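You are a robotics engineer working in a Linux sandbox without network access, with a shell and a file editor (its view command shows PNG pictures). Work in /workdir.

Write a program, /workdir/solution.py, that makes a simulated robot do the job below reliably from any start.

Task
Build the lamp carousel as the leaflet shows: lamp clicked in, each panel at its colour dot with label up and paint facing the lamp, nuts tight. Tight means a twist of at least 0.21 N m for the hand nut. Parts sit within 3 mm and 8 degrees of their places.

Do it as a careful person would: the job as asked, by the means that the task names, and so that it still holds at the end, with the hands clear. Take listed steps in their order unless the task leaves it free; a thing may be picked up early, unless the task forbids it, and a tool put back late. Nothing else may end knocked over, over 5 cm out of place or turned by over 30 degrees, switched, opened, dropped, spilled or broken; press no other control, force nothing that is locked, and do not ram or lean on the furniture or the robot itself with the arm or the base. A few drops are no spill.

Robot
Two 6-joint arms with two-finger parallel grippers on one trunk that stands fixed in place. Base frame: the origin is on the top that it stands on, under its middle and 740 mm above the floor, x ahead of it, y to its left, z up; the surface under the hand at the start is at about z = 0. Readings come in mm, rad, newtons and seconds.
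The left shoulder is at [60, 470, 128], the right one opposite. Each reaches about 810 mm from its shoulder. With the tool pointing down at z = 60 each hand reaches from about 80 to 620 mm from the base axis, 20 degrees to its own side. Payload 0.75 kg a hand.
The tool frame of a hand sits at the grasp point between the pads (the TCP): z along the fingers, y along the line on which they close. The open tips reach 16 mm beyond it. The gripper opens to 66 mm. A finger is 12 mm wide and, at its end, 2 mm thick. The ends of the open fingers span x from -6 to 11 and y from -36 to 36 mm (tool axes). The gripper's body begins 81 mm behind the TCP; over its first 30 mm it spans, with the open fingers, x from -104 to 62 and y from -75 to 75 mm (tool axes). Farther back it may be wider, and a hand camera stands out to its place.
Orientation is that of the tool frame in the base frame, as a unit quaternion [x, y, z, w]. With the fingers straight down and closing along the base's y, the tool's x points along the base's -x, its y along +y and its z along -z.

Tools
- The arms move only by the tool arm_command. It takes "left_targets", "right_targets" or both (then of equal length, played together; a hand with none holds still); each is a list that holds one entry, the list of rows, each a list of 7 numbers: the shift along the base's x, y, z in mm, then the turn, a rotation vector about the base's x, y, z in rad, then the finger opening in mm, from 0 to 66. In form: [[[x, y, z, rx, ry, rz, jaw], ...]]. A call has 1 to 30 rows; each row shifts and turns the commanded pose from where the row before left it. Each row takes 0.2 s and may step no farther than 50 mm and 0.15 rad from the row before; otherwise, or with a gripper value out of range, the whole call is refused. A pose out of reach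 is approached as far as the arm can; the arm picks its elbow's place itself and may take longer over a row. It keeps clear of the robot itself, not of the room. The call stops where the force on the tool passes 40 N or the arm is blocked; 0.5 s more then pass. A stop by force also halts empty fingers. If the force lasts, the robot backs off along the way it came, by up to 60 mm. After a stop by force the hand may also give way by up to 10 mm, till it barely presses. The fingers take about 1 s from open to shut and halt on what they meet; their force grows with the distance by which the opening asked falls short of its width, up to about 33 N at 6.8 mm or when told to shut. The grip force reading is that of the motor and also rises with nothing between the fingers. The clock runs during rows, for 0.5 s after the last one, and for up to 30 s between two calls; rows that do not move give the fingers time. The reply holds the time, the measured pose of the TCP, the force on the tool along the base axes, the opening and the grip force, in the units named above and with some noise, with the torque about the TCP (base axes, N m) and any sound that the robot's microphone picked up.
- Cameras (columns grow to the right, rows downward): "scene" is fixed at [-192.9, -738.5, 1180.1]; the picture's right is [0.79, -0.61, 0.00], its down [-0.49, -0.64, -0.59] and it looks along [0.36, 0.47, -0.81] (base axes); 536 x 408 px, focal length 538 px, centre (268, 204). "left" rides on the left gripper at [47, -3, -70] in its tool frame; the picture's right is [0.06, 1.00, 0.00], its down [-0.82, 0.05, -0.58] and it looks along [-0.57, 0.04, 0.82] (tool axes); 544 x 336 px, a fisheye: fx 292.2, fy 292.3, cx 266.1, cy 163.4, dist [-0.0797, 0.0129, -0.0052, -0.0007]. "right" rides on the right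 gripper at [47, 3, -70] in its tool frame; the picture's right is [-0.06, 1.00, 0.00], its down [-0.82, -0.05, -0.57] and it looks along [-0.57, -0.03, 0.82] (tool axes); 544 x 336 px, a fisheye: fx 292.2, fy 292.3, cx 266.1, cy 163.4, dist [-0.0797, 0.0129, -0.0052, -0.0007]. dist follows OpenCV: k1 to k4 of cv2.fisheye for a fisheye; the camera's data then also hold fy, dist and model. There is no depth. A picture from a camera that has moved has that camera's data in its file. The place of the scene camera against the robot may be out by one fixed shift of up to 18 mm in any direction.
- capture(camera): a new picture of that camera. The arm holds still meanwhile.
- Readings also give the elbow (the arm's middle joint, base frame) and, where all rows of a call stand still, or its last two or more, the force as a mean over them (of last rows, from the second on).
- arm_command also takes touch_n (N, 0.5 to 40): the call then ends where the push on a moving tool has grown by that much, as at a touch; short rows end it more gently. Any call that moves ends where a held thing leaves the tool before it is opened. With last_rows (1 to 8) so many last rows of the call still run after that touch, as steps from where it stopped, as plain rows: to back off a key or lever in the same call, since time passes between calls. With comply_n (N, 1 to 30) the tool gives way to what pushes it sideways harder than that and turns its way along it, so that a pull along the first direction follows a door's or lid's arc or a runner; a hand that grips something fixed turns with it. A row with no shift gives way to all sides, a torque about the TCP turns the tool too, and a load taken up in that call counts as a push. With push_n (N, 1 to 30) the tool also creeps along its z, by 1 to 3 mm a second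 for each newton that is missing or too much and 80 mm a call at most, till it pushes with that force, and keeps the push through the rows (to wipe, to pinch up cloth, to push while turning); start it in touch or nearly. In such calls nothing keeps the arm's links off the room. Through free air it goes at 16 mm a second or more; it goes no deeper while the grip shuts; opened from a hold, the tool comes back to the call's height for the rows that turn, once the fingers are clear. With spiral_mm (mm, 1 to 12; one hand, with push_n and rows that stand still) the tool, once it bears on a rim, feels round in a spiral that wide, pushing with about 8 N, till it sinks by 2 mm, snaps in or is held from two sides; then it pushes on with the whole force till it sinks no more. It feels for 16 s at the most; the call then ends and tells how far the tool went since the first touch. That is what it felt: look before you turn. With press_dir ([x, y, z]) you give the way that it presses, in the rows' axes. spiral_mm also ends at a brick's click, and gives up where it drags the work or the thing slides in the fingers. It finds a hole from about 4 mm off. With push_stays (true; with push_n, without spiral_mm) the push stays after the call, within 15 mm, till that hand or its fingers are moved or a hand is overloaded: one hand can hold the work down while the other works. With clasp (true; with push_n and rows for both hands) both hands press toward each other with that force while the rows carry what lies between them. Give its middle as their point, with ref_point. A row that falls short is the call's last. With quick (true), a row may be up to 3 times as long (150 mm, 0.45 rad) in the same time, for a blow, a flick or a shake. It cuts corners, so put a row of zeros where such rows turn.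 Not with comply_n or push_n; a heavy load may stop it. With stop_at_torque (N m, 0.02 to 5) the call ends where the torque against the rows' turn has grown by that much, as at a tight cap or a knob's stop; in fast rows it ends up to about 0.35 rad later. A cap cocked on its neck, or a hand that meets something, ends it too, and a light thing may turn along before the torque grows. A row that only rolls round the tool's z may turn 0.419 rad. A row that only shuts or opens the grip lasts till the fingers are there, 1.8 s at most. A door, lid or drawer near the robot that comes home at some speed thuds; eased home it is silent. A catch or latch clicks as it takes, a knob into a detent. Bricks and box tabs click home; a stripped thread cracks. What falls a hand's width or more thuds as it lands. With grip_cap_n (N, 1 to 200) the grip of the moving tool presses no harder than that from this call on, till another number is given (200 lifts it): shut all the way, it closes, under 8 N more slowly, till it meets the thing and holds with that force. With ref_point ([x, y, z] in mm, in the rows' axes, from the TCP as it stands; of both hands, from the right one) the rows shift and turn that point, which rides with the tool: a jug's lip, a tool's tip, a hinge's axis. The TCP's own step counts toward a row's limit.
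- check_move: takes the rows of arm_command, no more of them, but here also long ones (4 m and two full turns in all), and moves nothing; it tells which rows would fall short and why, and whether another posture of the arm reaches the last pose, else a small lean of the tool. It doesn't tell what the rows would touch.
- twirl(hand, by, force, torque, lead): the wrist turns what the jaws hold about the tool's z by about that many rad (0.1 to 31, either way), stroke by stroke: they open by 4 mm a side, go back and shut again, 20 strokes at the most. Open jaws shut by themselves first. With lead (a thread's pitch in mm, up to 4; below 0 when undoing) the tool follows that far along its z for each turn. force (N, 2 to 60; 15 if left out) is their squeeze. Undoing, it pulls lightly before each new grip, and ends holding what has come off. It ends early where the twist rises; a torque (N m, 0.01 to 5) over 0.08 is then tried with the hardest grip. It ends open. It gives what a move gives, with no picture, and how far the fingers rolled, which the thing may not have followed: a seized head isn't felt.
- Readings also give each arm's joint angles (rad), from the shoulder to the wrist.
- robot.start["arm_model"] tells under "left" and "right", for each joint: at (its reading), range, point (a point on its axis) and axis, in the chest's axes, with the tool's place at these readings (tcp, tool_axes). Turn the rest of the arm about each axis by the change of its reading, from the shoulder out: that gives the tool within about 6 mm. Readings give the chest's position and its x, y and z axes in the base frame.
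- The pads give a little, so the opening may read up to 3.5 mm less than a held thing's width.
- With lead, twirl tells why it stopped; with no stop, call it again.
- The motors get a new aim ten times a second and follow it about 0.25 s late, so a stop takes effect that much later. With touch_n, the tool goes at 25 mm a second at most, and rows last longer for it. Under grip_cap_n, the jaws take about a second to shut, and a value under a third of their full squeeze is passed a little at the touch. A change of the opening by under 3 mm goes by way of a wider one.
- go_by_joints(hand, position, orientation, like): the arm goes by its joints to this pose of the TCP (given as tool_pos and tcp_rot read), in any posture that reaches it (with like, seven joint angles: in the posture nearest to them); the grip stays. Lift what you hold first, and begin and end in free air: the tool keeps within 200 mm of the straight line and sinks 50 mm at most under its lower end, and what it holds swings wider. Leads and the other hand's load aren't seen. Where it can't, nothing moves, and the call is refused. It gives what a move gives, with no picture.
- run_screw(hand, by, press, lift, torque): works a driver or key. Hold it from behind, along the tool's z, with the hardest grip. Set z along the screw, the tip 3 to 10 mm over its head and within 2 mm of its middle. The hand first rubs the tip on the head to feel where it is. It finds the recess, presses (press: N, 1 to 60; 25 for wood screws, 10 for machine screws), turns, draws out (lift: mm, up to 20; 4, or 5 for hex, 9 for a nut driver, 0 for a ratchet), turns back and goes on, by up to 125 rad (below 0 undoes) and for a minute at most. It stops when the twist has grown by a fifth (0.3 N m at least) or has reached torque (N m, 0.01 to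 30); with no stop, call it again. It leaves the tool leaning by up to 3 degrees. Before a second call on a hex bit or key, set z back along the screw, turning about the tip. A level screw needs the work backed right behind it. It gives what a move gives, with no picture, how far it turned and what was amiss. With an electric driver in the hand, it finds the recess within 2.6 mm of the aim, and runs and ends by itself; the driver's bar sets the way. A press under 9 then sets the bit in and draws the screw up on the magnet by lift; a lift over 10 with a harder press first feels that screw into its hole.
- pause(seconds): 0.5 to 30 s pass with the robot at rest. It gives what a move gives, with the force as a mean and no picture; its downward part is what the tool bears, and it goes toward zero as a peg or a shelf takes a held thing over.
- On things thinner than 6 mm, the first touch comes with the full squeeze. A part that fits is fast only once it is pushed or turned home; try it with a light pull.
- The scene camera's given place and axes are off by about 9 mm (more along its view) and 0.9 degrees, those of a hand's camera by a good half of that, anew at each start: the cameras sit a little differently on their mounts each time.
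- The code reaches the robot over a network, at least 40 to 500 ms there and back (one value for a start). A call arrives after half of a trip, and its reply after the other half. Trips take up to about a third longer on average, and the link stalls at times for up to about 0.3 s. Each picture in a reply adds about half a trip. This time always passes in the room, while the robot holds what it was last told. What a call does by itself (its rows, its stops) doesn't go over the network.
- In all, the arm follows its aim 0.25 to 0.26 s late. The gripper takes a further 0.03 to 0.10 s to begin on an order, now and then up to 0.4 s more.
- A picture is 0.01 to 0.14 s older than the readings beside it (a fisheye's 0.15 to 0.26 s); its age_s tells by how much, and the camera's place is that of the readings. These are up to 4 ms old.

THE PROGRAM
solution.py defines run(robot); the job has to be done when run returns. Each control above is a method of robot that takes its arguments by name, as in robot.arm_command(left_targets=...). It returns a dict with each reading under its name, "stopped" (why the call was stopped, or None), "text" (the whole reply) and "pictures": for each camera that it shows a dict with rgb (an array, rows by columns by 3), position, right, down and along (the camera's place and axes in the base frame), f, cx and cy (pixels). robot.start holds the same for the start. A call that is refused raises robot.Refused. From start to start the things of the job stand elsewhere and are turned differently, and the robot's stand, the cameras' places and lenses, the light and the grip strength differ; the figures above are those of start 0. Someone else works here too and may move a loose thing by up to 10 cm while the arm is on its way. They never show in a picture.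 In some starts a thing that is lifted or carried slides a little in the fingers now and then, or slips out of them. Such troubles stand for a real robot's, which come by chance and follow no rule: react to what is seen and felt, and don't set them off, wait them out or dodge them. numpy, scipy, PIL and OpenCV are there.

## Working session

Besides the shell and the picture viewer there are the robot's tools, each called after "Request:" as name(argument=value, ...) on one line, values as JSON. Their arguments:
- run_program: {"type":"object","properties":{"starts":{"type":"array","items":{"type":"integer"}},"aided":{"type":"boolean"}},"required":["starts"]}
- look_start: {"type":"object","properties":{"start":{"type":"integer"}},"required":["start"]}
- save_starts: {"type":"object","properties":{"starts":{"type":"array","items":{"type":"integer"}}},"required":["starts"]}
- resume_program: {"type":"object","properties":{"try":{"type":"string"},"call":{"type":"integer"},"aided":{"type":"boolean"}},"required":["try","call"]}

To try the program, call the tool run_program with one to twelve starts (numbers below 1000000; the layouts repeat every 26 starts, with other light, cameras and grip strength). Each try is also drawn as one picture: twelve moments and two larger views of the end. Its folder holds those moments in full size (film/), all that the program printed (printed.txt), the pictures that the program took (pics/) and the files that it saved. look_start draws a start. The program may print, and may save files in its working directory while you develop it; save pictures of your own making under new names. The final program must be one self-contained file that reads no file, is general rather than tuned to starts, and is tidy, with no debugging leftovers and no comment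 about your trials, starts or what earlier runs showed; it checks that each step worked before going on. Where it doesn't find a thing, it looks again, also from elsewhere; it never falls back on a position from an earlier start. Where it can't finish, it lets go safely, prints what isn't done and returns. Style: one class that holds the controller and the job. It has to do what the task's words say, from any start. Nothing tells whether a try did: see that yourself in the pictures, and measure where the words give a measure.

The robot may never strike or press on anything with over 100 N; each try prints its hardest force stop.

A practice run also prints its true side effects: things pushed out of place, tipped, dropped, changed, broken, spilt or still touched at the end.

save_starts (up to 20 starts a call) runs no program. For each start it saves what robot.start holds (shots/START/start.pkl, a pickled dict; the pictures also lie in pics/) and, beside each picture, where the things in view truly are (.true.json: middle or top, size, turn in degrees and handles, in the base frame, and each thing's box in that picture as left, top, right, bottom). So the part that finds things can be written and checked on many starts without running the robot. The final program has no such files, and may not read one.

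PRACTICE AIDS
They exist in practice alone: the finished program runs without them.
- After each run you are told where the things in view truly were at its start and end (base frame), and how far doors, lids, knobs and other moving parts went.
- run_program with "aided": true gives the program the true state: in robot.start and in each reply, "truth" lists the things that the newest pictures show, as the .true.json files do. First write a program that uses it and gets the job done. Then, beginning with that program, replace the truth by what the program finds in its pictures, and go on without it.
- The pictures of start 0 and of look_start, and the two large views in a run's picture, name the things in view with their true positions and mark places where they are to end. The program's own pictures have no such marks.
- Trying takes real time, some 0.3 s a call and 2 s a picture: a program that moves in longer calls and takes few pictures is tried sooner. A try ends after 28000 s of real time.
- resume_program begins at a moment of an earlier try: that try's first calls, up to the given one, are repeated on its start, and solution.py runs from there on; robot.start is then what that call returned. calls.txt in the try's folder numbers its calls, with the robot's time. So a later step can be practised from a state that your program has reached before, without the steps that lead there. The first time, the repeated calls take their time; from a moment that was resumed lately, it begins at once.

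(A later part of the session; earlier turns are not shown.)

```bash
cd /workdir; cat src/g_fallen.py src/g_job.py
```

```text
    # ------------------------------------------------------------ finding a part that has fallen

    def traces(self, shot, thing):
        """For each pixel: whether it shows the part's tint or paint, the grain there, and how far the view is free."""
        camera, tints, own = self.camera_of(shot), tints_of(shot.rgb), TINT_OF[thing.kind]
        rows, columns = np.indices(shot.free.shape)[:, 1::3, 1::3]
        points = apply(camera, pixel_rays(shot.lens, np.c_[columns.ravel(), rows.ravel()]))

        def depth(tints_that_count):
            skip = [each for each in self.things if TINT_OF[each.kind] not in tints_that_count]
            found = sight(camera[:3, 3], points, ROBOT_SOLIDS + self.solids((thing, shot.arm, *skip), cameras=True), 2)
            return cv2.resize(np.minimum(found, 1e4).reshape(rows.shape), shot.free.shape[::-1], interpolation=cv2.INTER_NEAREST)

        explained = np.dstack([depth((own, "motley")), depth(("red", "amber", "blue", "motley"))]) < 1e4
        likeness_of_both = np.dstack([likeness(tints, own), paint_likeness(tints, thing.name)])
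        grain = sum(gradient(plane, 1.0) ** 2 for plane in cv2.split(shot.rgb))
        grain = cv2.GaussianBlur(np.dstack([grain.real, grain.imag]) / (abs(grain) + 1)[..., None], (0, 0), 1.5)
        signs = np.dstack([np.minimum(2 * likeness_of_both - 1, np.where(explained, 0.05, 1)), grain])
        return np.dstack([signs * shot.free[..., None], depth(TINT_OF.values())]).astype(np.float32)

    def likely_poses(self, shots, thing, place):
        """The few poses near a place in which a part best explains what the pictures show and nothing else accounts for."""
        views, flat = [(shot.lens, self.camera_of(shot), self.traces(shot, thing)) for shot in shots], thing.kind == "panel"
        others, middle = ROBOT_SOLIDS + self.solids((thing, self.left, self.right), cameras=True), shift(0, 0, MIDDLE[thing.kind])
        skin, normals, halo = surface_points(placed(inverse(middle), SOLIDS[thing.kind]), self.rng)
        probes, cuts = np.vstack([skin, halo, PANEL_BORDER if flat else skin[::2]]), np.cumsum([len(skin), len(halo)])
        painted, mirror = flat & (normals[:, 0] < -0.5) & (skin[:, 2] < 40), flat & (normals[:, 0] > 0.5)

        def signs(points):
            for lens, camera, maps in views:
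                local = apply(inverse(camera), points).astype(np.float32)
                pixels = project(lens, local)
                found = sample(maps, pixels)
                yield camera[:3, 3], pixels, found[..., :4] * (length(local) < found[..., 4] + 6)[..., None]

        def score(frames):
            points, outward, total = apply(frames, probes), normals @ np.swapaxes(frames[:, :3, :3], 1, 2), 0
            for eye, pixels, found in signs(points):
                way, (on, around, border) = unit(eye - frames[:, :3, 3]), np.split(found, cuts, 1)
                front = np.maximum(outward @ way[:, :, None], 0)[..., 0]
                # The back of a panel is a mirror, and only pale where it shows the ceiling.
                trust = np.where(mirror, np.clip(0.15 + 2 * front * outward[..., 2] - way[:, 2:], 0.05, 0.5), 1)
                spill = np.maximum(around[..., :1 + flat].max(2), 0).mean(1, keepdims=True)
                total += 4 * (front * (np.where(painted, 1.5 * on[..., 1], on[..., 0]) * trust - 0.6 * spill)).mean(1)
                if flat:
                    along = unit(np.roll(pixels[:, cuts[1]:], -1, 1) - pixels[:, cuts[1]:]) @ (1, -1j)
                    total -= 2 * (border[..., 2:] @ (1, 1j) * along ** 2).real.mean(1)
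            afloat, far = abs(clearance(points[:, cuts[1]:], 0, others, 12) - 2), length(frames[:, :2, 3] - place[:2])
            return total / len(views) - 0.04 * np.maximum(afloat - 3, 0) - 0.003 * np.clip(far - 90, 0, 100)

        spots = place * (1, 1, 0) + self.rng.uniform(-1, 1, (300, 300, 3)) ** (1, 1, 2) * (240, 240, 140)
        promise = np.maximum(1 + sum(found[..., 0] + flat * (found[..., 1] + (found[..., 1] != 0)) for _, _, found in signs(spots)), 0.05)
        promise = (promise ** 2 * np.exp(-(length((spots - place)[..., :2]) / 150) ** 2)).ravel()
        turns = Rotation.random(4000, self.rng).as_matrix()
        turns[::2] = (spin(2, self.rng.uniform(-np.pi, np.pi, 2000)) @ spin(1, self.rng.integers(4, size=2000) * np.pi / 2))[:, :3, :3]
        frames = pose(turns, self.rng.choice(spots.reshape(-1, 3), 4000, p=promise / promise.sum())) @ pose(place=-0.8 * self.rng.choice(skin, 4000))
        frames[:, 2, 3] -= np.minimum(apply(frames, skin)[..., 2].min(1), 0)
        return [frame @ inverse(middle) for frame in climb(score, frames, skin, self.rng)]

    def views_of(self, thing, point, count, near, far):
        """Pictures of a point from different sides."""
        shots, ways, solids = [], [], self.solids((thing, self.left, self.right), cameras=True)

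        def liking(eye):
            way = unit(eye - point)
            return min([0.7, *(length(way - other) for other in ways)]) + 0.8 * way[2] - hidden(eye, point[None], solids)[0]

        for _ in range(count):
            shots.append(self.look_at(point, near, far, liking))
            ways.append(unit(self.camera_of(shots[-1])[:3, 3] - point))
            for each in self.things:
                if each.kind in ("base", "panel rack", "lamp rack"):
                    self.see(shots[-1], each)
        return shots

    def hunt(self, shots, thing, place):
        """Looks round a place for a part that may lie in any way. Tells whether it was found."""
        shots[:0] = self.views_of(thing, place * (1, 1, 0) + 30 * Z, 4, 280, 380)
        seat = thing.seat
        for frame in [self.frame(seat.parent) @ seat.local, *self.likely_poses(shots, thing, place)]:
            self.assume(thing, None, frame, np.zeros(6))
            self.loosen(thing, tumbled(thing.kind, 4, 0.05))
            if self.confirm(shots, thing):
                close = self.views_of(thing, apply(thing.local, MIDDLE[thing.kind] * Z), 3, 150, 230)
                self.loosen(thing, tumbled(thing.kind, 2, 0.03))
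                if self.confirm(close, thing):
                    self.tell_ends(close, thing)
                    self.loosen(thing, tumbled(thing.kind, 1, 0.01))
                    self.confirm(close, thing)
                    gaps = self.gaps_under(thing, shift(0, 0, np.arange(30, 150, 10)) @ thing.local)
                    thing.seat = seat_on(None, thing.local, 30 + 10 * np.argmax(gaps > 4), slack=8)
                    return True
        self.assume(thing, seat.parent, seat.local, (1, 1, 1, 0.01, 0.01, 0.01))
        return False

    def gaps_under(self, thing, frames):
        """How far a part at these poses would be from the table and the other things."""
        points = surface_points(SOLIDS[thing.kind], self.rng, 300)[0]
        return clearance(apply(frames, points), 0.6, self.solids((thing, self.left, self.right)))

    def turn_over(self, thing, flip):
        slopes, thing.local = adjoint(inverse(flip)), thing.local @ flip
        self.cov[thing.index] = slopes @ self.cov[thing.index]
        self.cov[:, thing.index] = self.cov[:, thing.index] @ slopes.T

    def tell_ends(self, shots, thing):
        """Decides which way round a part is, by its paint, its outline or how it rests. Tells whether that is clear."""
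        flips = flips_of(thing.kind)
        frames, scores = self.frame(thing) @ flips, np.zeros(len(flips))
        if thing.kind == "panel":
            for k, frame in enumerate(frames):
                facing_it = [shot for shot in shots if unit(apply(inverse(frame), self.camera_of(shot)[:3, 3]) - 60 * Z)[0] < -0.25]
                tints = self.tints_at(facing_it, apply(frame, lattice([-1.5], (-16, -8, 8, 16), (9, 35, 85, 111))), -0.5)
                rows = paint_likeness(tints.T, thing.name).reshape(4, 4).mean(0)
                scores[k] = min(rows[0], rows[1:3].max()) - rows[3]
        elif thing.kind in ("lamp", "lid", "nut"):
            for k in range(2):
                scores[k] = sum(found.share for shot in self.review(shots) if (found := self.match(shot, thing, tumbled(thing.kind, 1, 0.01))))
                self.turn_over(thing, flips[1])
            self.note("ends by edges", scores, "gaps", self.gaps_under(thing, frames))
            scores -= 0.1 * abs(self.gaps_under(thing, frames)) * (thing.kind != "lamp")
        else:
            scores = frames[:, 2, 2]
        self.note("ends", thing.name, scores)
        self.turn_over(thing, flips[scores.argmax()])
        return scores.max() > 0.4

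    # ------------------------------------------------------------ setting a fallen part right

    def rescue(self, thing, seat):
        """The best grip of any kind on a part as it lies. It should leave the top free for a hand that reaches the seat."""
        moves, solids = [], self.solids((thing, self.left, self.right))
        for arm, hold in product(self.arms.values(), any_holds(thing.kind)):
            tools = self.frame(thing) @ hold.grips
            lever = apply(hold.grips, PINCH)[:, 2] - MIDDLE[thing.kind]
            merit = self.merit(arm, tools @ shift(0, 0, -thing.seat.slack), thing.seat.gates[0], min(hold.opening, hold.width + 12), solids)
            merit *= tools[:, 2, 2] ** 2 * np.exp(-(lever / 60) ** 2) * np.where(lever > 10, 0.4, 1)
            merit *= 1 if self.seat_merit(self.other(arm), thing, seat).max() > 0 else 0.4
            moves.append(Record(merit=merit.max(), arm=arm, hold=hold, grip=hold.grips[merit.argmax()], seat=None))
        return max(moves, key=lambda move: move.merit)

    def check_paint(self, arm):
        """Holds up a panel that had fallen, and has the other hand look where its paint and its label are."""
        thing, side = arm.held, np.sign(SHOULDER[arm.name][1])
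        tools = shift(290, side * 60, 300) @ pointing(-side * self.rng.uniform(0.5, 2, 200), self.rng.uniform(0, 1.3, 200)) @ spin(2, self.rng.uniform(-3, 3, 200))
        for attempt in range(4):
            backs = (tools @ thing.local)[:, :3, 0] * (1 if attempt < 2 else -1)
            merit = self.merit(arm, tools, 0, arm.opening, self.solids((thing, self.left, self.right)))
            self.park(self.other(arm))
            self.travel(arm, tools[np.argmax(np.maximum(merit, 0) * np.maximum(backs @ (0.3, side, -0.3), 0))])
            self.check_load(arm, self.snap(arm))
            middle, face = apply(self.frame(thing), 60 * Z), self.frame(thing)[:3, 0] * (-1 if attempt < 2 else 1)
            shot = self.look_at(middle, 170, 280, lambda eye: unit(eye - middle) @ face + self.rng.uniform(0, 0.1))
            self.see(shot, thing, 0.5, tumbled("panel", 4, 0.05))
            if self.tell_ends([shot], thing):
                return
        raise RuntimeError(f"the paint of the {thing.name} doesn't show")

    def hand_over(self, giver, seats):
        """Has the other hand take a part by a grip that serves one of the seats, or else by one that frees its top."""
        thing, taker, usual = giver.held, self.other(giver), HOLDS[giver.held.kind]
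        if thing.kind in ("narrow tube", "wide tube", "spacer") and apply(inverse(thing.local), PINCH)[2] > MIDDLE[thing.kind]:
            self.turn_over(thing, flips_of(thing.kind)[1])
        worth = np.max([self.seat_merit(taker, thing, seat).max(0) * (0.4 if k else 1) for k, seat in enumerate(seats)], 0)
        offers = [(usual, turn @ grip, value) for turn in usual.turns for grip, value in zip(usual.grips, worth) if value > 0]
        offers += [(hold, grip, 1e-3) for hold in any_holds(thing.kind) for grip in hold.grips if apply(grip, PINCH)[2] < MIDDLE[thing.kind] + 5]
        holds, options, worth = (np.array(column) for column in zip(*offers))
        gaps = hand_gaps(thing.local @ options, usual.opening, hand_solids(giver.opening) + finger_solids(giver.opening))
        worth *= np.clip((gaps - 3) / 12, 0, 1) * self.rng.uniform(0.7, 1, len(worth))
        best = np.argsort(-worth)[:min(60, np.count_nonzero(worth))]
        if not len(best):
            raise RuntimeError(f"the other hand has no room to take the {thing.name}")
        holds, options, worth = holds[best], options[best], worth[best]

        def liking(tools):
            """The taking hand's camera sees best with the table behind the part."""
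            return worth * (1.1 - (tools @ taker.camera.local)[..., 2, 2]) ** 2

        x, y, z, yaw, lean, roll = self.rng.uniform((220, -70, 260, 0.3, 0, -3), (400, 70, 380, 2.6, 1.6, 3), (600, 6)).T
        stands = shift(x, y, z) @ pointing(-np.sign(SHOULDER[giver.name][1]) * yaw, lean) @ spin(2, roll)
        solids = self.solids((thing, self.left, self.right))
        ease = self.merit(giver, stands, 0, giver.opening, solids)
        stands, ease = stands[np.argsort(-ease)[:150]], -np.sort(-ease)[:150]
        tools = (stands @ thing.local)[:, None] @ options
        promise = ease * (self.merit(taker, tools, 0, usual.opening, []) * liking(tools)).max(1)
        self.park(taker)
        for stand in stands[np.argsort(-promise)[:4]]:
            if self.travel(giver, stand, optional=True):
                self.check_load(giver, self.snap(giver))
                tools = self.frame(thing) @ options
                merit = self.merit(taker, tools, 0, usual.opening, self.solids((thing, taker))) * liking(tools)
                self.note("HANDOVER", np.sort(promise)[-1].round(3), merit.max().round(3), "usual" if holds[merit.argmax()] is usual else "free", "giver", stand[:3, 2], "taker", tools[merit.argmax(), :3, 2])
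                if merit.max() > 0:
                    self.move = Record(arm=taker, hold=holds[merit.argmax()], grip=options[merit.argmax()], seat=None)
                    self.approach(thing, self.move)
                    self.shut_on(taker, thing, self.move.hold.force)
                    self.set_jaw(giver, giver.hold.opening)
                    giver.held = None
                    self.grasped(taker, thing)
                    self.slide(giver, -HOVER * self.frame(giver)[:3, 2], PINCH)
                    self.check_load(taker, self.snap(taker))
                    self.park(giver)
                    return
        raise RuntimeError(f"the hands can't pass the {thing.name}")

    def lay_down(self, arm):
        """Lowers whatever a hand holds, in any grip, until it is on a free spot of the table, and lets go."""
        thing, yaws = arm.held, np.arange(8) * np.pi / 4
        depth = max(16, apply(thing.local, surface_points(SOLIDS[thing.kind], self.rng, 300)[0])[:, 2].max())
        tools = np.vstack([spot.local @ shift(0, 0, depth + 30) @ pointing(yaws, 0) for spot in self.free_spots(thing)])
        merit = self.merit(arm, tools, 0, 66, self.solids((thing, arm))) * self.gaps_under(thing, shift(0, 0, -10) @ tools @ thing.local).clip(0)
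        self.travel(arm, tools[merit.argmax()])
        self.slide(arm, -30 * Z, PINCH, 6, False)
        self.set_jaw(arm, arm.hold.opening)
        self.lose(arm)
        self.slide(arm, 35 * Z, PINCH)

    def lose(self, arm):
        """A part has left a hand. Until it is found, the best guess is that it is back where it came from."""
        thing, arm.held = arm.held, None
        self.fell_at = apply(self.frame(thing), MIDDLE[thing.kind] * Z)
        self.assume(thing, thing.seat.parent, thing.seat.local, (1, 1, 1, 0.01, 0.01, 0.01))

    # ------------------------------------------------------------ the job

    def free_spots(self, thing):
        """Seats on the bare table that both arms reach best."""
        spots = lattice(range(60, 480, 35), range(-210, 220, 35), [0])
        room = clearance(spots[:, None] + np.outer((60, 110), Z), 0, self.solids((thing, self.left, self.right)), 60)
        spots = spots[(room > 55) & (clearance(spots[:, None] + 45 * Z, 0, self.solids((thing, self.left, self.right)), 60) > 44.9)]
        reach = np.maximum(*(length(spots - shoulder) for shoulder in SHOULDER.values()))
        return [seat_on(None, pose(place=spot), 0) for spot in spots[np.argsort(reach)[:24:2]]]

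    def click_in(self, arm):
        for _ in range(4):
            if not self.clicked:
                self.push(arm, -3 * Z)
        if not self.clicked:
            raise RuntimeError("the lamp didn't click")

    def carry(self, thing, seat, stops):
        """One move of a part, to its seat or to a stop on the way there."""
        if not any(arm.held is thing for arm in self.arms.values()):
            self.move = self.plan(thing, seat, stops)
            self.note("===", thing.name, self.move.arm.name, "merit", round(self.move.merit, 3), "lean", round(np.arccos(-self.move.grip[2, 2] * 0.99999) / DEG), "final" if self.move.seat is seat else "relay")
            if self.move.merit <= 0:
                raise RuntimeError(f"no grip brings the {thing.name} to its place")
            self.park(self.other(self.move.arm))
            self.take(self.move.arm, thing, self.move.grip)
        arm, self.clicked = self.move.arm, False
        local = self.put(arm, self.move.seat)
        if self.move.seat is seat and thing.kind == "nut":
            arm.held, thing.seat = None, seat
            self.assume(thing, self.base, shift(*local[:2, 3], THREAD_START - LEAD * thing.turned)
                        @ spin(2, heading(self.relative(thing, self.base)[:3, 0])), (0.3, 0.3, 0.3, 0.005, 0.005, 0.1))
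            return
        if self.move.seat is seat and thing.kind == "lamp":
            self.click_in(arm)
        self.release(arm, self.move.seat, local)
        self.inspect(thing, local, arm)

    def inspect(self, thing, local, arm):
        """Checks that a part has stayed where a hand let go of it."""
        lookers = [self.other(arm), arm, arm, self.other(arm)] if thing.parent else [arm, arm]
        for k, looker in enumerate(lookers):
            if k >= len(lookers) / 2:
                self.watch(looker, thing, self.base)
            shot = self.snap(looker)
            self.see(shot, self.base)
            if self.see(shot, thing, 0.52, spread(2, 2, 6, 0.03, 0.03, 0.03)):
                self.note("left", k, to_twist(inverse(local) @ thing.local) * np.repeat([1, 1 / DEG], 3))
                self.real(thing)
                if not thing.parent or (thing.local - local)[2, 3] < 4:
                    return
        thing.seat = seat_on(thing.parent, local, thing.seat.gates[0])
        raise RuntimeError(f"the {thing.name} hasn't stayed in place")

    def back_off(self, arm):
        """Opens a hand that carries nothing, and draws a hand out from between the parts."""
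        if arm.held and not self.feels(arm, arm.held):
            self.attach(arm.held, None)
            arm.held = None
        if arm.held is None and arm.jaw < 1:
            self.set_jaw(arm, arm.opening + 12)
        if self.room(arm, arm.joints, self.solids((arm, arm.held))) < 15:
            self.slide(arm, 35 * (Z if arm.held else -self.frame(arm)[:3, 2]), PINCH, free=False)

    def regroup(self, thing):
        """After a mishap: frees the hands, looks over the table and finds again whatever has moved."""
        for arm in self.arms.values():
            self.back_off(arm)
        shots = []
        missing = [each for each in self.things if each.kind in MARKS and each.kind in EDGES and each.parent is None and each is not thing]
        missing += [thing] * (thing.parent is None or thing.parent.kind != "hand")
        for views in OVERLOOKS:
            shots += self.overlook(views)
            missing = [each for each in missing if not self.find_again(shots, each)]
            if not any(each is thing or each is self.base for each in missing):
                return
        raise LookupError("lost sight of the " + ", ".join(each.name for each in missing))

    def find_again(self, shots, thing):
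        found = self.confirm(shots, thing)
        if found or thing.parent and found is None:
            return True
        if thing is self.base:
            return self.find_base(shots)
        return thing.kind in MARKS and self.find(shots, thing.kind, thing)

    def fit(self, thing, seat, stops=()):
        """Brings a part to its seat, going on from wherever a mishap leaves it."""
        trouble = None
        for _ in range(8):
            try:
                if trouble:
                    self.regroup(thing)
                trouble = None
                if thing.seat is not seat:
                    self.carry(thing, seat, [*stops, *(self.free_spots(thing) if thing.kind in STANDS_ALONE else ())])
                if thing.seat is seat:
                    if thing.kind == "nut":
                        self.screw_down(self.move.arm, thing)
                    return
            except RuntimeError as mishap:
                self.note("MISHAP", mishap)
                print(f"Trying again: {mishap}.")
                trouble = mishap
        raise RuntimeError(f"gave up on the {thing.name}")

    def fit_alike(self, kind, seats, relay):
        """Brings like parts to their seats, the one that is hardest to reach first."""
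        parts = self.named(kind)
        seats = sorted(seats, key=lambda seat: self.plan(parts[0], seat).merit)
        for k, seat in enumerate(seats):
            part = max(parts, key=lambda each: self.plan(each, seat, self.free_spots(each)[:4] * (not relay)).merit)
            parts = [each for each in parts if each is not part]
            self.fit(part, seat, seats[k + 1:] * relay)
            self.to_do.remove(kind)

    def build(self):
        """The steps of the leaflet, in its order."""
        self.survey()
        slots = {colour + " panel": seat_on(self.base, slot, HOLDER_TOP - PLATE) for colour, slot in SLOTS.items()}
        seats = {"lamp": seat_on(self.base, shift(0, 0, PLATE), SOCKET_TOP - PLATE),
                 "narrow tube": seat_on(self.base, shift(0, 0, PLATE), 126, SOCKET_TOP - PLATE),
                 "wide tube": seat_on(self.base, shift(0, 0, PLATE), 126, HUB_TOP - PLATE),
                 "lid": seat_on(self.base, shift(0, 0, 123), 19), **slots}
        while self.to_do[0] in seats:
            name = self.to_do[0]
            self.fit(*self.named(name), seats[name], [slots[each] for each in self.to_do[1:] if each in slots and name in slots])
            self.to_do.remove(name)
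        self.fit_alike("spacer", [seat_on(self.base, rod @ shift(0, 0, PLATE), ROD_TOP - PLATE) for rod in RODS], True)
        self.fit(*self.named("ring"), seat_on(self.base, shift(0, 0, 138), ROD_TOP - 138))
        self.to_do.remove("ring")
        self.fit_alike("nut", [seat_on(self.base, rod @ shift(0, 0, ROD_TOP - 3), 3, lean=7 * DEG) for rod in RODS], False)

    def withdraw(self):
        """Puts back what a hand still holds, and takes both hands away from the work."""
        for arm in self.arms.values():
            with suppress(RuntimeError, self.robot.Refused):
                if arm.held and self.feels(arm, arm.held):
                    self.release(arm, arm.held.seat, self.put(arm, arm.held.seat))
            with suppress(RuntimeError, self.robot.Refused):
                self.back_off(arm)
                self.park(arm)

    def work(self):
        try:
            self.build()
            print("The carousel is built.")
        except (RuntimeError, LookupError, self.robot.Refused) as reason:
            self.note(__import__("traceback").format_exc())
            print(f"Stopped: {reason}. Not done: {', '.join(self.to_do)}.")
        self.withdraw()


def run(robot):
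    Builder(robot).work()
```

```bash
cd /workdir; cat src/f_survey.py src/x_dev.py; cat tmp/common.py tmp/j.py tmp/mk.sh tools/ed.py
```

```text
    # ------------------------------------------------------------ finding things

    def review(self, shots):
        """Goes through earlier pictures, with the arms believed to stand as they stood then."""
        now = Record(joints=[arm.joints for arm in self.arms.values()])
        for shot in [*shots, now]:
            for arm, joints in zip(self.arms.values(), shot.joints):
                self.set_joints(arm, joints)
            if shot is not now:
                yield shot

    def camera_of(self, shot):
        return chain(shot.arm.name, shot.joints[shot.arm is self.right], shot.arm.errors)[-1] @ shot.arm.camera.local

    def family(self, thing):
        """A thing and all that rides with it."""
        return [thing] + [rider for each in self.things if each.parent is thing for rider in self.family(each)]

    def tints_at(self, shots, points, grow=1.0):
        """The mean tint at each point over the pictures that show it; grey where none does."""
        total, count, solids = np.zeros((len(points), 3)), 1e-6, self.solids(self.arms.values(), cameras=True)
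        for shot in shots:
            camera = self.camera_of(shot)
            pixels = project(shot.lens, apply(inverse(camera), points))
            seen = (in_view(shot, pixels) & ~hidden(camera[:3, 3], points, solids, grow))[:, None]
            total += seen * (tints_of(sample(shot.rgb, pixels[None])[0]).T - (0, *GREY))
            count += seen
        return total / count + (0, *GREY)

    def scan(self, shots, marks, turns, middle, reach, solids=()):
        """Tries a thing in these turns all over a patch of table, outside the solids. Returns the best score and pose."""
        groups = [(tint, np.round(apply(turns, points) / CELL).astype(int)) for tint, points in marks]
        pad, (rows, columns) = max(abs(cells[..., :2]).max() for _, cells in groups), 2 * (np.array(reach) // CELL).astype(int) + 1
        grid = np.r_[middle[:2], 0] + CELL * np.dstack([*np.indices((rows + 2 * pad, columns + 2 * pad))
                                                        - np.reshape((rows // 2 + pad, columns // 2 + pad), (2, 1, 1)),
                                                        np.zeros((rows + 2 * pad, columns + 2 * pad))])
        planes = {tint: [likeness(tints_of(shot.rgb), tint) for shot in shots] for tint, _ in marks}

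        @lru_cache(maxsize=None)
        def layer(tint, level):
            total = np.zeros(grid.shape[:2], np.complex64)
            for shot, plane in zip(shots, planes[tint]):
                camera, points = self.camera_of(shot), grid + level * CELL * Z
                pixels, coarse = project(shot.lens, apply(inverse(camera), points)), points[2::4, 2::4]
                clear = ~hidden(camera[:3, 3], coarse.reshape(-1, 3), solids, 3).reshape(coarse.shape[:2])
                total += in_view(shot, pixels) * cv2.resize(clear.astype(np.float32), grid.shape[1::-1]) * (sample(plane, pixels) + 1j)
            return total

        places = grid[pad:pad + rows, pad:pad + columns]
        free, best = clearance(places[:, :, None] + 13 * Z, 0, solids) > 12, (-1, None)
        bare = np.float32(clearance(grid[:, :, None] + 3 * Z, 0, solids, 3) > 0)
        for k, turn in enumerate(turns):
            score = free * (sum(bare[pad + x:pad + x + rows, pad + y:pad + y + columns] for x, y, _ in groups[0][1][k]) / len(marks[0][1])) ** 3
            for tint, cells in groups:
                total = sum(layer(tint, z)[pad + x:pad + x + rows, pad + y:pad + y + columns] for x, y, z in cells[k])
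                score *= (total.real / (total.imag + 0.15 * len(cells[k]))) ** (1 / len(groups))
            if score.max() > best[0]:
                best = score.max(), pose(place=places.reshape(-1, 3)[score.argmax()]) @ turn
        return best

    def spot(self, shots, kind, middle=TABLE[0], reach=TABLE[1], skip=(), ruled_out=()):
        """Where a thing of this kind stands clear of all others, or None."""
        marks, angles = MARKS[kind]
        turns = shift(0, 0, 14 * (kind == "ring")) @ spin(2, np.arange(*angles) * DEG)
        taken = [*ROBOT_SOLIDS, *ruled_out, *self.solids((*skip, *self.arms.values()), cameras=True)]
        score, frame = self.scan(shots, marks, turns, middle, reach, taken)
        self.note("spot", kind, round(score, 2), frame[:3, 3].round(), round(heading(frame[:3, 0]) / DEG))
        return frame if score > 0.42 else None

    def turned_to_dots(self, shot, frame):
        """The base's pose, from one that is right but for sixths of a turn; None if the dots don't tell."""
        dots = apply(frame, np.array([apply(slot, DOT) for slot in SLOTS.values()]))
        tints = self.tints_at([shot], (dots[:, None] + circles((0.1, 4), [0], 6)).reshape(-1, 3), -9).reshape(6, -1, 3)
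        colours, hues = (tints[..., 1:] - GREY).mean(1), np.array(list(HUES.values())) * DEG
        fits = np.array([np.exp(-(wrapped(heading(colours) - np.roll(hues, k)) / 0.45) ** 2) @ np.minimum(length(colours) / 0.15, 1)
                         for k in range(6)])
        self.note("dots", fits.round(1))
        return frame @ spin(2, fits.argmax() * 60 * DEG) if fits.max() > np.sort(fits)[-2] + 1.3 else None

    def find_base(self, shots):
        """Finds the base in each picture on its own, which also shows how the arms truly stand."""
        found = False
        for shot in self.review(shots):
            frame = self.spot([shot], "base", *((self.base.local[:3, 3], (90, 90)) if found else TABLE), self.things)
            frame = None if frame is None else self.turned_to_dots(shot, frame)
            if frame is not None:
                if not found:
                    self.base = self.base or self.add("base", frame, np.zeros(6))
                    self.assume(self.base, None, frame, (60, 60, 0.02, 1e-4, 1e-4, 0.2))
                self.constrain(self.base, shot.arm.camera, to_twist(inverse(self.base.local) @ frame), np.eye(6)[[0, 1, 5]], (5, 5, 0.05))
                found = self.see(shot, self.base, 0.55) or found
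        return found

    def confirm(self, shots, thing):
        """Takes in all that the pictures show of a thing. Tells whether they show it, or None if none of them could."""
        verdicts = [self.see(shot, thing, 0.6 if thing.kind == "nut" else 0.5) for shot in self.review(shots)]
        self.note("confirm", thing.name, "".join({True: "Y", False: "n", None: "."}[each] for each in verdicts))
        return verdicts.count(True) > verdicts.count(False) / 2 if set(verdicts) - {None} else None

    def find(self, shots, kind, known=None):
        """Looks for a thing that stands on the table, a new one unless one is given. Tells whether it was found."""
        thing = known or self.add(kind, shift(0, 0, -500), np.zeros(6))
        before, ruled_out = (thing.parent, thing.local), []
        for _ in range(3):
            frame = self.spot(shots, kind, *TABLE, self.family(thing) + [self.stand] * (kind == "ring"), ruled_out)
            if frame is None:
                break
            if known and kind == "panel rack":
                frame = frame @ spin(2, np.pi * (frame[:3, 0] @ before[1][:3, 0] < 0))
            self.assume(thing, None, frame, (4, 4, 0.02, 1e-4, 1e-4, {"nut": 0.25, "panel rack": 0.05, "lamp rack": 0.04}.get(kind, 1e-4)))
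            if kind not in EDGES or self.confirm(shots, thing):
                thing.seat = seat_on(None, thing.local, 0)
                if kind == "ring":
                    self.find_holes(shots, thing)
                return True
            ruled_out += placed(frame, [drum(8, 0, 20)])
        self.assume(thing, *before, (2, 2, 0.02, 1e-4, 1e-4, 0.02))
        if not known:
            self.things.remove(thing)
        return False

    def find_holes(self, shots, ring):
        """Turns the ring to where its holes show, and finds the stand under it."""
        angles, dents = np.arange(0, 360, 1.5) * DEG, 0
        for shot in shots:
            tints = self.tints_at([shot], apply(ring.local, ROD_CIRCLE * spin(2, angles)[:, :3, 0] + 6 * Z), -2)
            before, after = np.roll(tints, 4, 0), np.roll(tints, -4, 0)
            dent = np.minimum(length(tints - before), length(tints - after)) - length(before - after)
            dents += (np.clip(dent, 0, 0.4) * (np.minimum(before, after)[:, 1] > 0.7)).reshape(3, -1).sum(0)
        dents = dents + 0.7 * (np.roll(dents, 1) + np.roll(dents, -1))
        self.note("holes", dents.argmax() * 1.5, np.sort(dents)[[-1, -3, -6, -10]])
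        self.assume(ring, None, ring.local @ spin(2, angles[dents.argmax()] - 30 * DEG), (2, 2, 0.02, 1e-4, 1e-4, 0.02))
        self.confirm(shots, ring)
        frame = self.spot(shots, "ring stand", ring.local[:3, 3], (4, 4), self.things)
        if frame is not None:
            self.stand = self.stand or self.add("ring stand", frame, np.zeros(6))
            self.stand.local = frame

    def overlook(self, views):
        """Pictures of the table from both hands, high above it."""
        shots = []
        for arm, side in ((self.left, 1), (self.right, -1)):
            for x, y, yaw, lean in views:
                if self.visit(arm, shift(x, side * y, 330) @ pointing(-side * yaw * DEG, lean * DEG)):
                    shots.append(self.snap(arm))
            self.park(arm)
        return shots

    def survey(self):
        """Finds the base and everything that stands round it, looking from more places for what doesn't show."""
        for arm in self.arms.values():
            self.prepare(arm, self.robot.start["pictures"][arm.name])
        for arm in self.arms.values():
            self.park(arm)
        shots, rounds = self.overlook(OVERLOOKS[0]), list(OVERLOOKS[1:])

        def seek(*kinds):
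            for kind in kinds:
                while not (self.find_base(shots) if kind == "base" else self.find(shots, kind)):
                    if not rounds:
                        raise LookupError(f"didn't find the {kind}")
                    shots.extend(self.overlook(rounds.pop(0)))

        seek("base", "leaflet", "ring", "lamp rack")
        self.add_rider("lamp", seat_on(*self.named("lamp rack"), RACK_PEGS[0], 14), (0.5, 0.5, 0.1, 0.015, 0.015, 1e-4))
        for peg in RACK_PEGS[1:]:
            self.add_rider("spacer", seat_on(*self.named("lamp rack"), peg, 30), (0.5, 0.5, 0.1, 0.01, 0.01, 1e-4))
        seek("panel rack")
        panels = [self.add_rider("panel", seat_on(*self.named("panel rack"), slot, 16), (0.7, 0.8, 0.1, 0.01, 0.03, 0.015)) for slot in RACK_SLOTS]
        seek("wide tube", "narrow tube", "lid", "nut", "nut", "nut")
        self.walls = ROOM_WALLS
        self.tell_apart(shots, panels)

    def named(self, name):
        return [thing for thing in self.things if thing.name == name]

    def add_rider(self, kind, seat, sigma):
        self.add(kind, seat.local, sigma, seat.parent).seat = seat
        return self.things[-1]

    def tell_apart(self, shots, panels):
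        """Finds each panel's painted side and its colour, looking from other sides until all six are told apart."""
        rack, sides, paints = panels[0].parent, spin(2, np.array([0, np.pi])), np.zeros((12, 2))
        for _ in range(6):
            faces = np.vstack([self.frame(panel) @ sides for panel in panels])
            points = apply(faces, lattice([-1.5], (-12, 0, 12), (60, 72, 84)))
            boards = [board for panel in panels for board in placed(self.frame(panel), SOLIDS["panel"])]

            def frontal(eye):
                return -(unit(eye - points[:, 4]) * faces[:, :3, 0]).sum(1)

            def liking(eye):
                return wanted @ (np.clip(frontal(eye), 0, 0.5) * (~hidden(eye, np.vstack(points), boards)).reshape(12, -1).mean(1))

            for shot in shots:
                colours = self.tints_at([shot], np.vstack(points), -0.5)[:, 1:].reshape(12, -1, 2) - GREY
                colours = colours[range(12), np.argsort(length(colours))[:, -3]]
                better = (frontal(self.camera_of(shot)[:3, 3]) > 0.22) & (length(colours) > length(paints))
                paints[better] = colours[better]
            vivid = length(paints).reshape(6, 2)
            misses = abs(wrapped(heading(paints.reshape(6, 2, 2)[range(6), vivid.argmax(1)])[:, None] - np.array(list(HUES.values())) * DEG))
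            names = linear_sum_assignment(misses ** 2)[1]
            told = (vivid.max(1) > np.maximum(0.38, 1.5 * vivid.min(1))) & (misses[range(6), names] < 28 * DEG)
            self.note("paints", vivid.T.round(2).tolist(), names, (misses[range(6), names] / DEG).round())
            if told.all():
                for panel, side, name in zip(panels, sides[vivid.argmax(1)], names):
                    panel.name, panel.local, panel.seat.local = list(HUES)[name] + " panel", panel.local @ side, panel.seat.local @ side
                return
            wanted = np.repeat(~told, 2) * np.where(length(paints) < 0.01, 1, 0.4) * np.tile(self.rng.uniform(0.5, 1, 2), 6)
            shots = [self.look_at(apply(rack.local, 70 * Z), 220, 330, liking)]
            self.confirm(shots, rack)
        raise RuntimeError("couldn't tell the panels apart")

    def look_at(self, point, near, far, liking):
        """A picture of a point by a free hand, from where the camera's place is liked best."""
        views = [(liking((tool @ arm.camera.local)[:3, 3]), arm, tool) for arm in self.arms.values() if arm.held is None
                 for tool in self.viewpoints(arm, point, self.solids((arm,)), near, far)]
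        for _, arm, tool in sorted(views, key=lambda view: -view[0])[:5]:
            if self.visit(arm, tool):
                return self.snap(arm)
        raise RuntimeError("found no place to look from")


# ================= dev harness
import pickle, time, os, traceback, copy
cv2.setNumThreads(1)
np.set_printoptions(precision=2, suppress=True, linewidth=220)


class Tap:
    def __init__(s, robot):
        s.r = robot; s.start = robot.start; s.Refused = getattr(robot, 'Refused', KeyError); s.n = 0; s.log = []; s.truth = {}; s.events = []; s.t = 0; s.fr = []

    def __getattr__(s, name):
        if name.startswith('_'): raise AttributeError(name)
        def call(**k):
            r = getattr(s.r, name)(**k); s.n += 1; s.t = r.get('time_s', s.t)
            if r.get('heard') or r.get('stopped'): s.events.append((s.n, r.get('heard'), r.get('stopped')))
            s.log.append((s.n, name, k, {a: b for a, b in r.items() if a != 'pictures'}))
            if 'truth' in r and name == 'capture': s.truth = r['truth']
            return r
        return call


def overlay(shot, marks, sc=2):
    im = cv2.resize(shot.lens['rgb'][:, :, ::-1], None, fx=sc, fy=sc, interpolation=cv2.INTER_CUBIC).copy()
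    for name, uv, fits in marks:
        for p, f in zip(uv, fits):
            cv2.circle(im, tuple(np.round(((p + 0.5) * sc - 0.5) * 16).astype(int)), 14, (0, 255, 0) if f > .5 else (255, 0, 255), -1, cv2.LINE_AA, 4)
    return cv2.rotate(im, cv2.ROTATE_180)


class Dev(Builder):
    quiet = False; files = True

    def __init__(s, robot):
        s.out = open('dev.txt', 'a') if s.files else None; s.shot = None
        Builder.__init__(s, robot if isinstance(robot, Tap) else Tap(robot))

    def note(s, *a):
        while getattr(s.robot, 'events', None): s.note('EVENT', s.robot.events.pop(0))
        t = f'[{s.robot.n} {s.robot.t:.0f}s cpu{time.process_time():.0f}] ' + ' '.join(str(x) for x in a)
        if s.out: s.out.write(t + '\n'); s.out.flush()
        elif not s.quiet: print(t)

    def state(s):
        return {k: v for k, v in s.__dict__.items() if k not in ('robot', 'out', 'shot')}

    def flush_shot(s):
        if s.shot is not None and s.files:
            os.makedirs('ov', exist_ok=True); cv2.imwrite(f'ov/{s.shot.n:04d}.jpg', overlay(s.shot, s.shot.marks), [1, 88])
        s.shot = None

    def prepare(s, arm, picture):
        s.flush_shot()
        if s.files:
            os.makedirs('st', exist_ok=True); pickle.dump((s.state(), arm.name, picture), open(f'st/{s.robot.n:04d}.pkl', 'wb'))
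        shot = Builder.prepare(s, arm, picture); s.mark(shot); return shot

    def mark(s, shot):
        if not hasattr(shot, 'marks'): shot.marks = []; shot.n = s.robot.n; s.shot = shot

    def match(s, shot, thing, *a, **k):
        s.mark(shot); fr = s.relative(thing, shot.arm.camera); sg = np.sqrt(np.diag(s.doubt(thing, shot.arm.camera)))
        f = Builder.match(s, shot, thing, *a, **k)
        if f is not None:
            shot.marks.append((thing.name, project(shot.lens, apply(fr @ from_twist(f.twist), f.edges[:, :3])), f.fits))
            if thing.kind != 'hand' or f.share < 0.8:
                s.note(f'  {shot.arm.name[0]} sees {thing.name} n{len(f.edges)} sh{f.share:.2f} sur{f.surprise:.1f}', f.twist[:3].round(1), (f.twist[3:] / DEG).round(1), 'sg', sg[:3].round(1), (sg[3:] / DEG).round(1))
        else: s.note(f'  {shot.arm.name[0]} no view of {thing.name}')
        return f

    def travel(s, arm, tool, **k):
        r = Builder.travel(s, arm, tool, **k)
        e = to_twist(inverse(tool) @ s.frame(arm))
        s.note('travel', arm.name[0], tool[:3, 3].round(), 'q', arm.joints, 'miss', e[:3].round(1), (e[3:] / DEG).round(1), '' if r else 'NO WAY'); return r

    def slide(s, arm, way, point=(0, 0, 0), *a, **k):
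        p = apply(s.frame(arm), point); Builder.slide(s, arm, way, point, *a, **k)
        s.note('slide', arm.name[0], way.round(1), 'miss', (apply(s.frame(arm), point) - p - way).round(1))

    def learn_lag(s, arm, joints, aims, turned, free):
        s.robot.fr.append((s.robot.n, arm.name, joints, aims, arm.joints, free, arm.in_step, arm.held.kind if arm.held else None, arm.lag.copy()))
        Builder.learn_lag(s, arm, joints, aims, turned, free)

    def set_jaw(s, arm, *a, **k):
        Builder.set_jaw(s, arm, *a, **k); s.note('jaw', arm.name[0], arm.jaw, '->', arm.opening, s.reply[arm.name + '_gripper_force'])

    def save(s, tag):
        pickle.dump((s.state(), s.robot.n), open(f'ck_{tag}.pkl', 'wb')); s.note('CHECKPOINT', tag)

    @classmethod
    def resume(c, robot, path):
        s = c.__new__(c); s.out = open('dev.txt', 'a'); s.shot = None; s.robot = Tap(robot)
        st, s.robot.n = pickle.load(open('/workdir/runs/' + path, 'rb')); s.__dict__.update(st); return s

    def real(s, thing):
        names = {'lamp': 'xenon lamp', 'narrow tube': 'narrow filter tube', 'wide tube': 'wide filter tube', 'lid': 'filter lid', 'spacer': 'spacer tube', 'ring': 'top ring', 'nut': 'hand nut', 'base': 'carousel base'}
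        name = names.get(thing.kind) or thing.name.replace('panel', 'exposure panel')
        tr = s.robot.truth; tr = tr['things'] if isinstance(tr, dict) and tr else tr
        s.note('TRUE', thing.name, [(t['centre'], t['yaw'], t['tilt']) for t in tr if t['name'] == name], 'est', s.frame(thing)[:3, 3].round(1))

    def finish(s):
        s.flush_shot(); pickle.dump(s.robot.log, open('log.pkl', 'wb')); pickle.dump(s.robot.fr, open('fr.pkl', 'wb'))

    def from_truth(s, truth):
        tr = {}
        for t in (truth['things'] if isinstance(truth, dict) else truth): tr.setdefault(t['name'], []).append(t)
        at = lambda t, a=0, z=0: shift(t['centre'][0], t['centre'][1], z) @ spin(2, (t['yaw'] + a) * DEG)
        flat = lambda d, a: (d, d, 0.02, 1e-4, 1e-4, a * DEG)
        s.base = s.add('base', at(tr['carousel base'][0], 90), flat(2, 1))
        P = np.array([tr[c + ' exposure panel'][0]['centre'] for c in ('yellow', 'blue', 'purple', 'orange') if c + ' exposure panel' in tr])
        t = tr['red exposure panel'][0]; s.panel_rack = s.add('panel rack', at(t, 90) @ shift(-38, 0, 0), flat(3, 1))
        s.panels = {c: s.add('panel', sl, (0.7, 0.8, 0.1, 0.01, 0.03, 0.015), s.panel_rack, c + ' panel') for c, sl in zip(('yellow', 'green', 'blue', 'purple', 'red', 'orange'), RACK_SLOTS)}
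        s.lamp_rack = s.add('lamp rack', at(tr['xenon lamp'][0], 90) @ shift(0, -78, 0), flat(2, 1))
        s.lamp = s.add('lamp', RACK_PEGS[0], (0.5, 0.5, 0.1, 0.015, 0.015, 1e-4), s.lamp_rack)
        s.spacers = [s.add('spacer', p, (0.5, 0.5, 0.1, 0.01, 0.01, 1e-4), s.lamp_rack) for p in RACK_PEGS[1:]]
        s.narrow = s.add('narrow tube', at(tr['narrow filter tube'][0]), flat(2, 0.01))
        s.wide = s.add('wide tube', at(tr['wide filter tube'][0]), flat(2, 0.01))
        s.lid = s.add('lid', at(tr['filter lid'][0]), flat(2, 0.01))
        s.ring = s.add('ring', at(tr['top ring'][0], 90, 14), flat(2, 1))
        s.nuts = [s.add('nut', at(t), flat(2, 0.01)) for t in tr.get('hand nut', [])]
        s.walls = ROOM_WALLS
        for t in s.things: t.seat = seat_on(t.parent, t.local, {'lamp': 14, 'spacer': 30, 'panel': 16}.get(t.kind, 0))

def layout_of(robot):
    import json, glob
    tr = robot.start['truth']; tr = tr['things'] if isinstance(tr, dict) else tr
    B = [t for t in tr if t['name'] == 'carousel base'][0]['centre'][:2]; R = [t for t in tr if t['name'] == 'top ring'][0]['centre'][:2]
    return int(np.argmin(length(np.array(LAYOUTS) - (B + R))))


def dev_run(robot, job, cls=None):
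    b = (cls or Dev)(robot); pickle.dump(robot.start, open('start.pkl', 'wb'))
    try: job(b)
    except Exception as e:
        b.note(traceback.format_exc()); print('FAILED', repr(e))
    print('left to do', b.to_do, 'calls', b.robot.n, 'cpu', round(time.process_time()))
    b.finish()
LAYOUTS = [[191.0, -5.0, 323.0, 326.0], [290.0, -11.0, 465.0, 264.0], [249.0, -23.0, 416.0, 347.0], [270.0, -21.0, 427.0, 294.0], [284.0, -12.0, 486.0, 298.0], [267.0, -5.0, 436.0, 313.0], [237.0, 39.0, 415.0, 366.0], [210.0, -27.0, 404.0, 282.0], [261.0, -25.0, 485.0, 308.0], [254.0, -12.0, 448.0, 298.0], [285.0, 0.0, 435.0, 285.0], [215.0, 34.0, 418.0, 351.0], [285.0, 0.0, 505.0, 280.0], [284.0, 42.0, 425.0, 336.0], [287.0, -61.0, 439.0, 222.0], [346.0, -65.0, 496.0, 228.0], [322.0, -15.0, 469.0, 299.0], [304.0, -8.0, 478.0, 291.0], [281.0, -7.0, 477.0, 280.0], [268.0, -12.0, 438.0, 272.0], [322.0, -19.0, 494.0, 295.0], [285.0, 0.0, 451.0, 279.0], [263.0, -20.0, 467.0, 277.0], [249.0, -20.0, 447.0, 316.0], [285.0, -100.0, 470.0, 220.0], [308.0, 32.0, 428.0, 341.0]]

class Capped(Dev):
    cap = 440
    def regroup(s, thing):
        if s.robot.n > s.cap: raise LookupError('out of calls')
        Dev.regroup(s, thing)

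def nuts(b):
    b.to_do = STEPS[10:]; b.work()

def run(robot):
    dev_run(robot, nuts, Capped)
cd /workdir; cat tmp/common.py tmp/j.py > tmp/job.py; python3 tools/build.py tmp/job.py; python3 -c "import ast;ast.parse(open('solution.py').read())"; date
A,B,C,D,E_,F,G,XD=['/workdir/src/'+f for f in 'a_geom.py b_vision.py c_parts.py d_core.py e_hands.py f_survey.py g_job.py x_dev.py'.split()]
def sub(path,a,b,n=1):
    s=open(path).read(); assert s.count(a)==n,(path,a,s.count(a)); open(path,'w').write(s.replace(a,b))
def between(path,a,b,new):
    s=open(path).read(); assert s.count(a)==1,(path,a,s.count(a)); i=s.index(a); j=s.index(b,i) if b else len(s); open(path,'w').write(s[:i]+new+s[j:])
```

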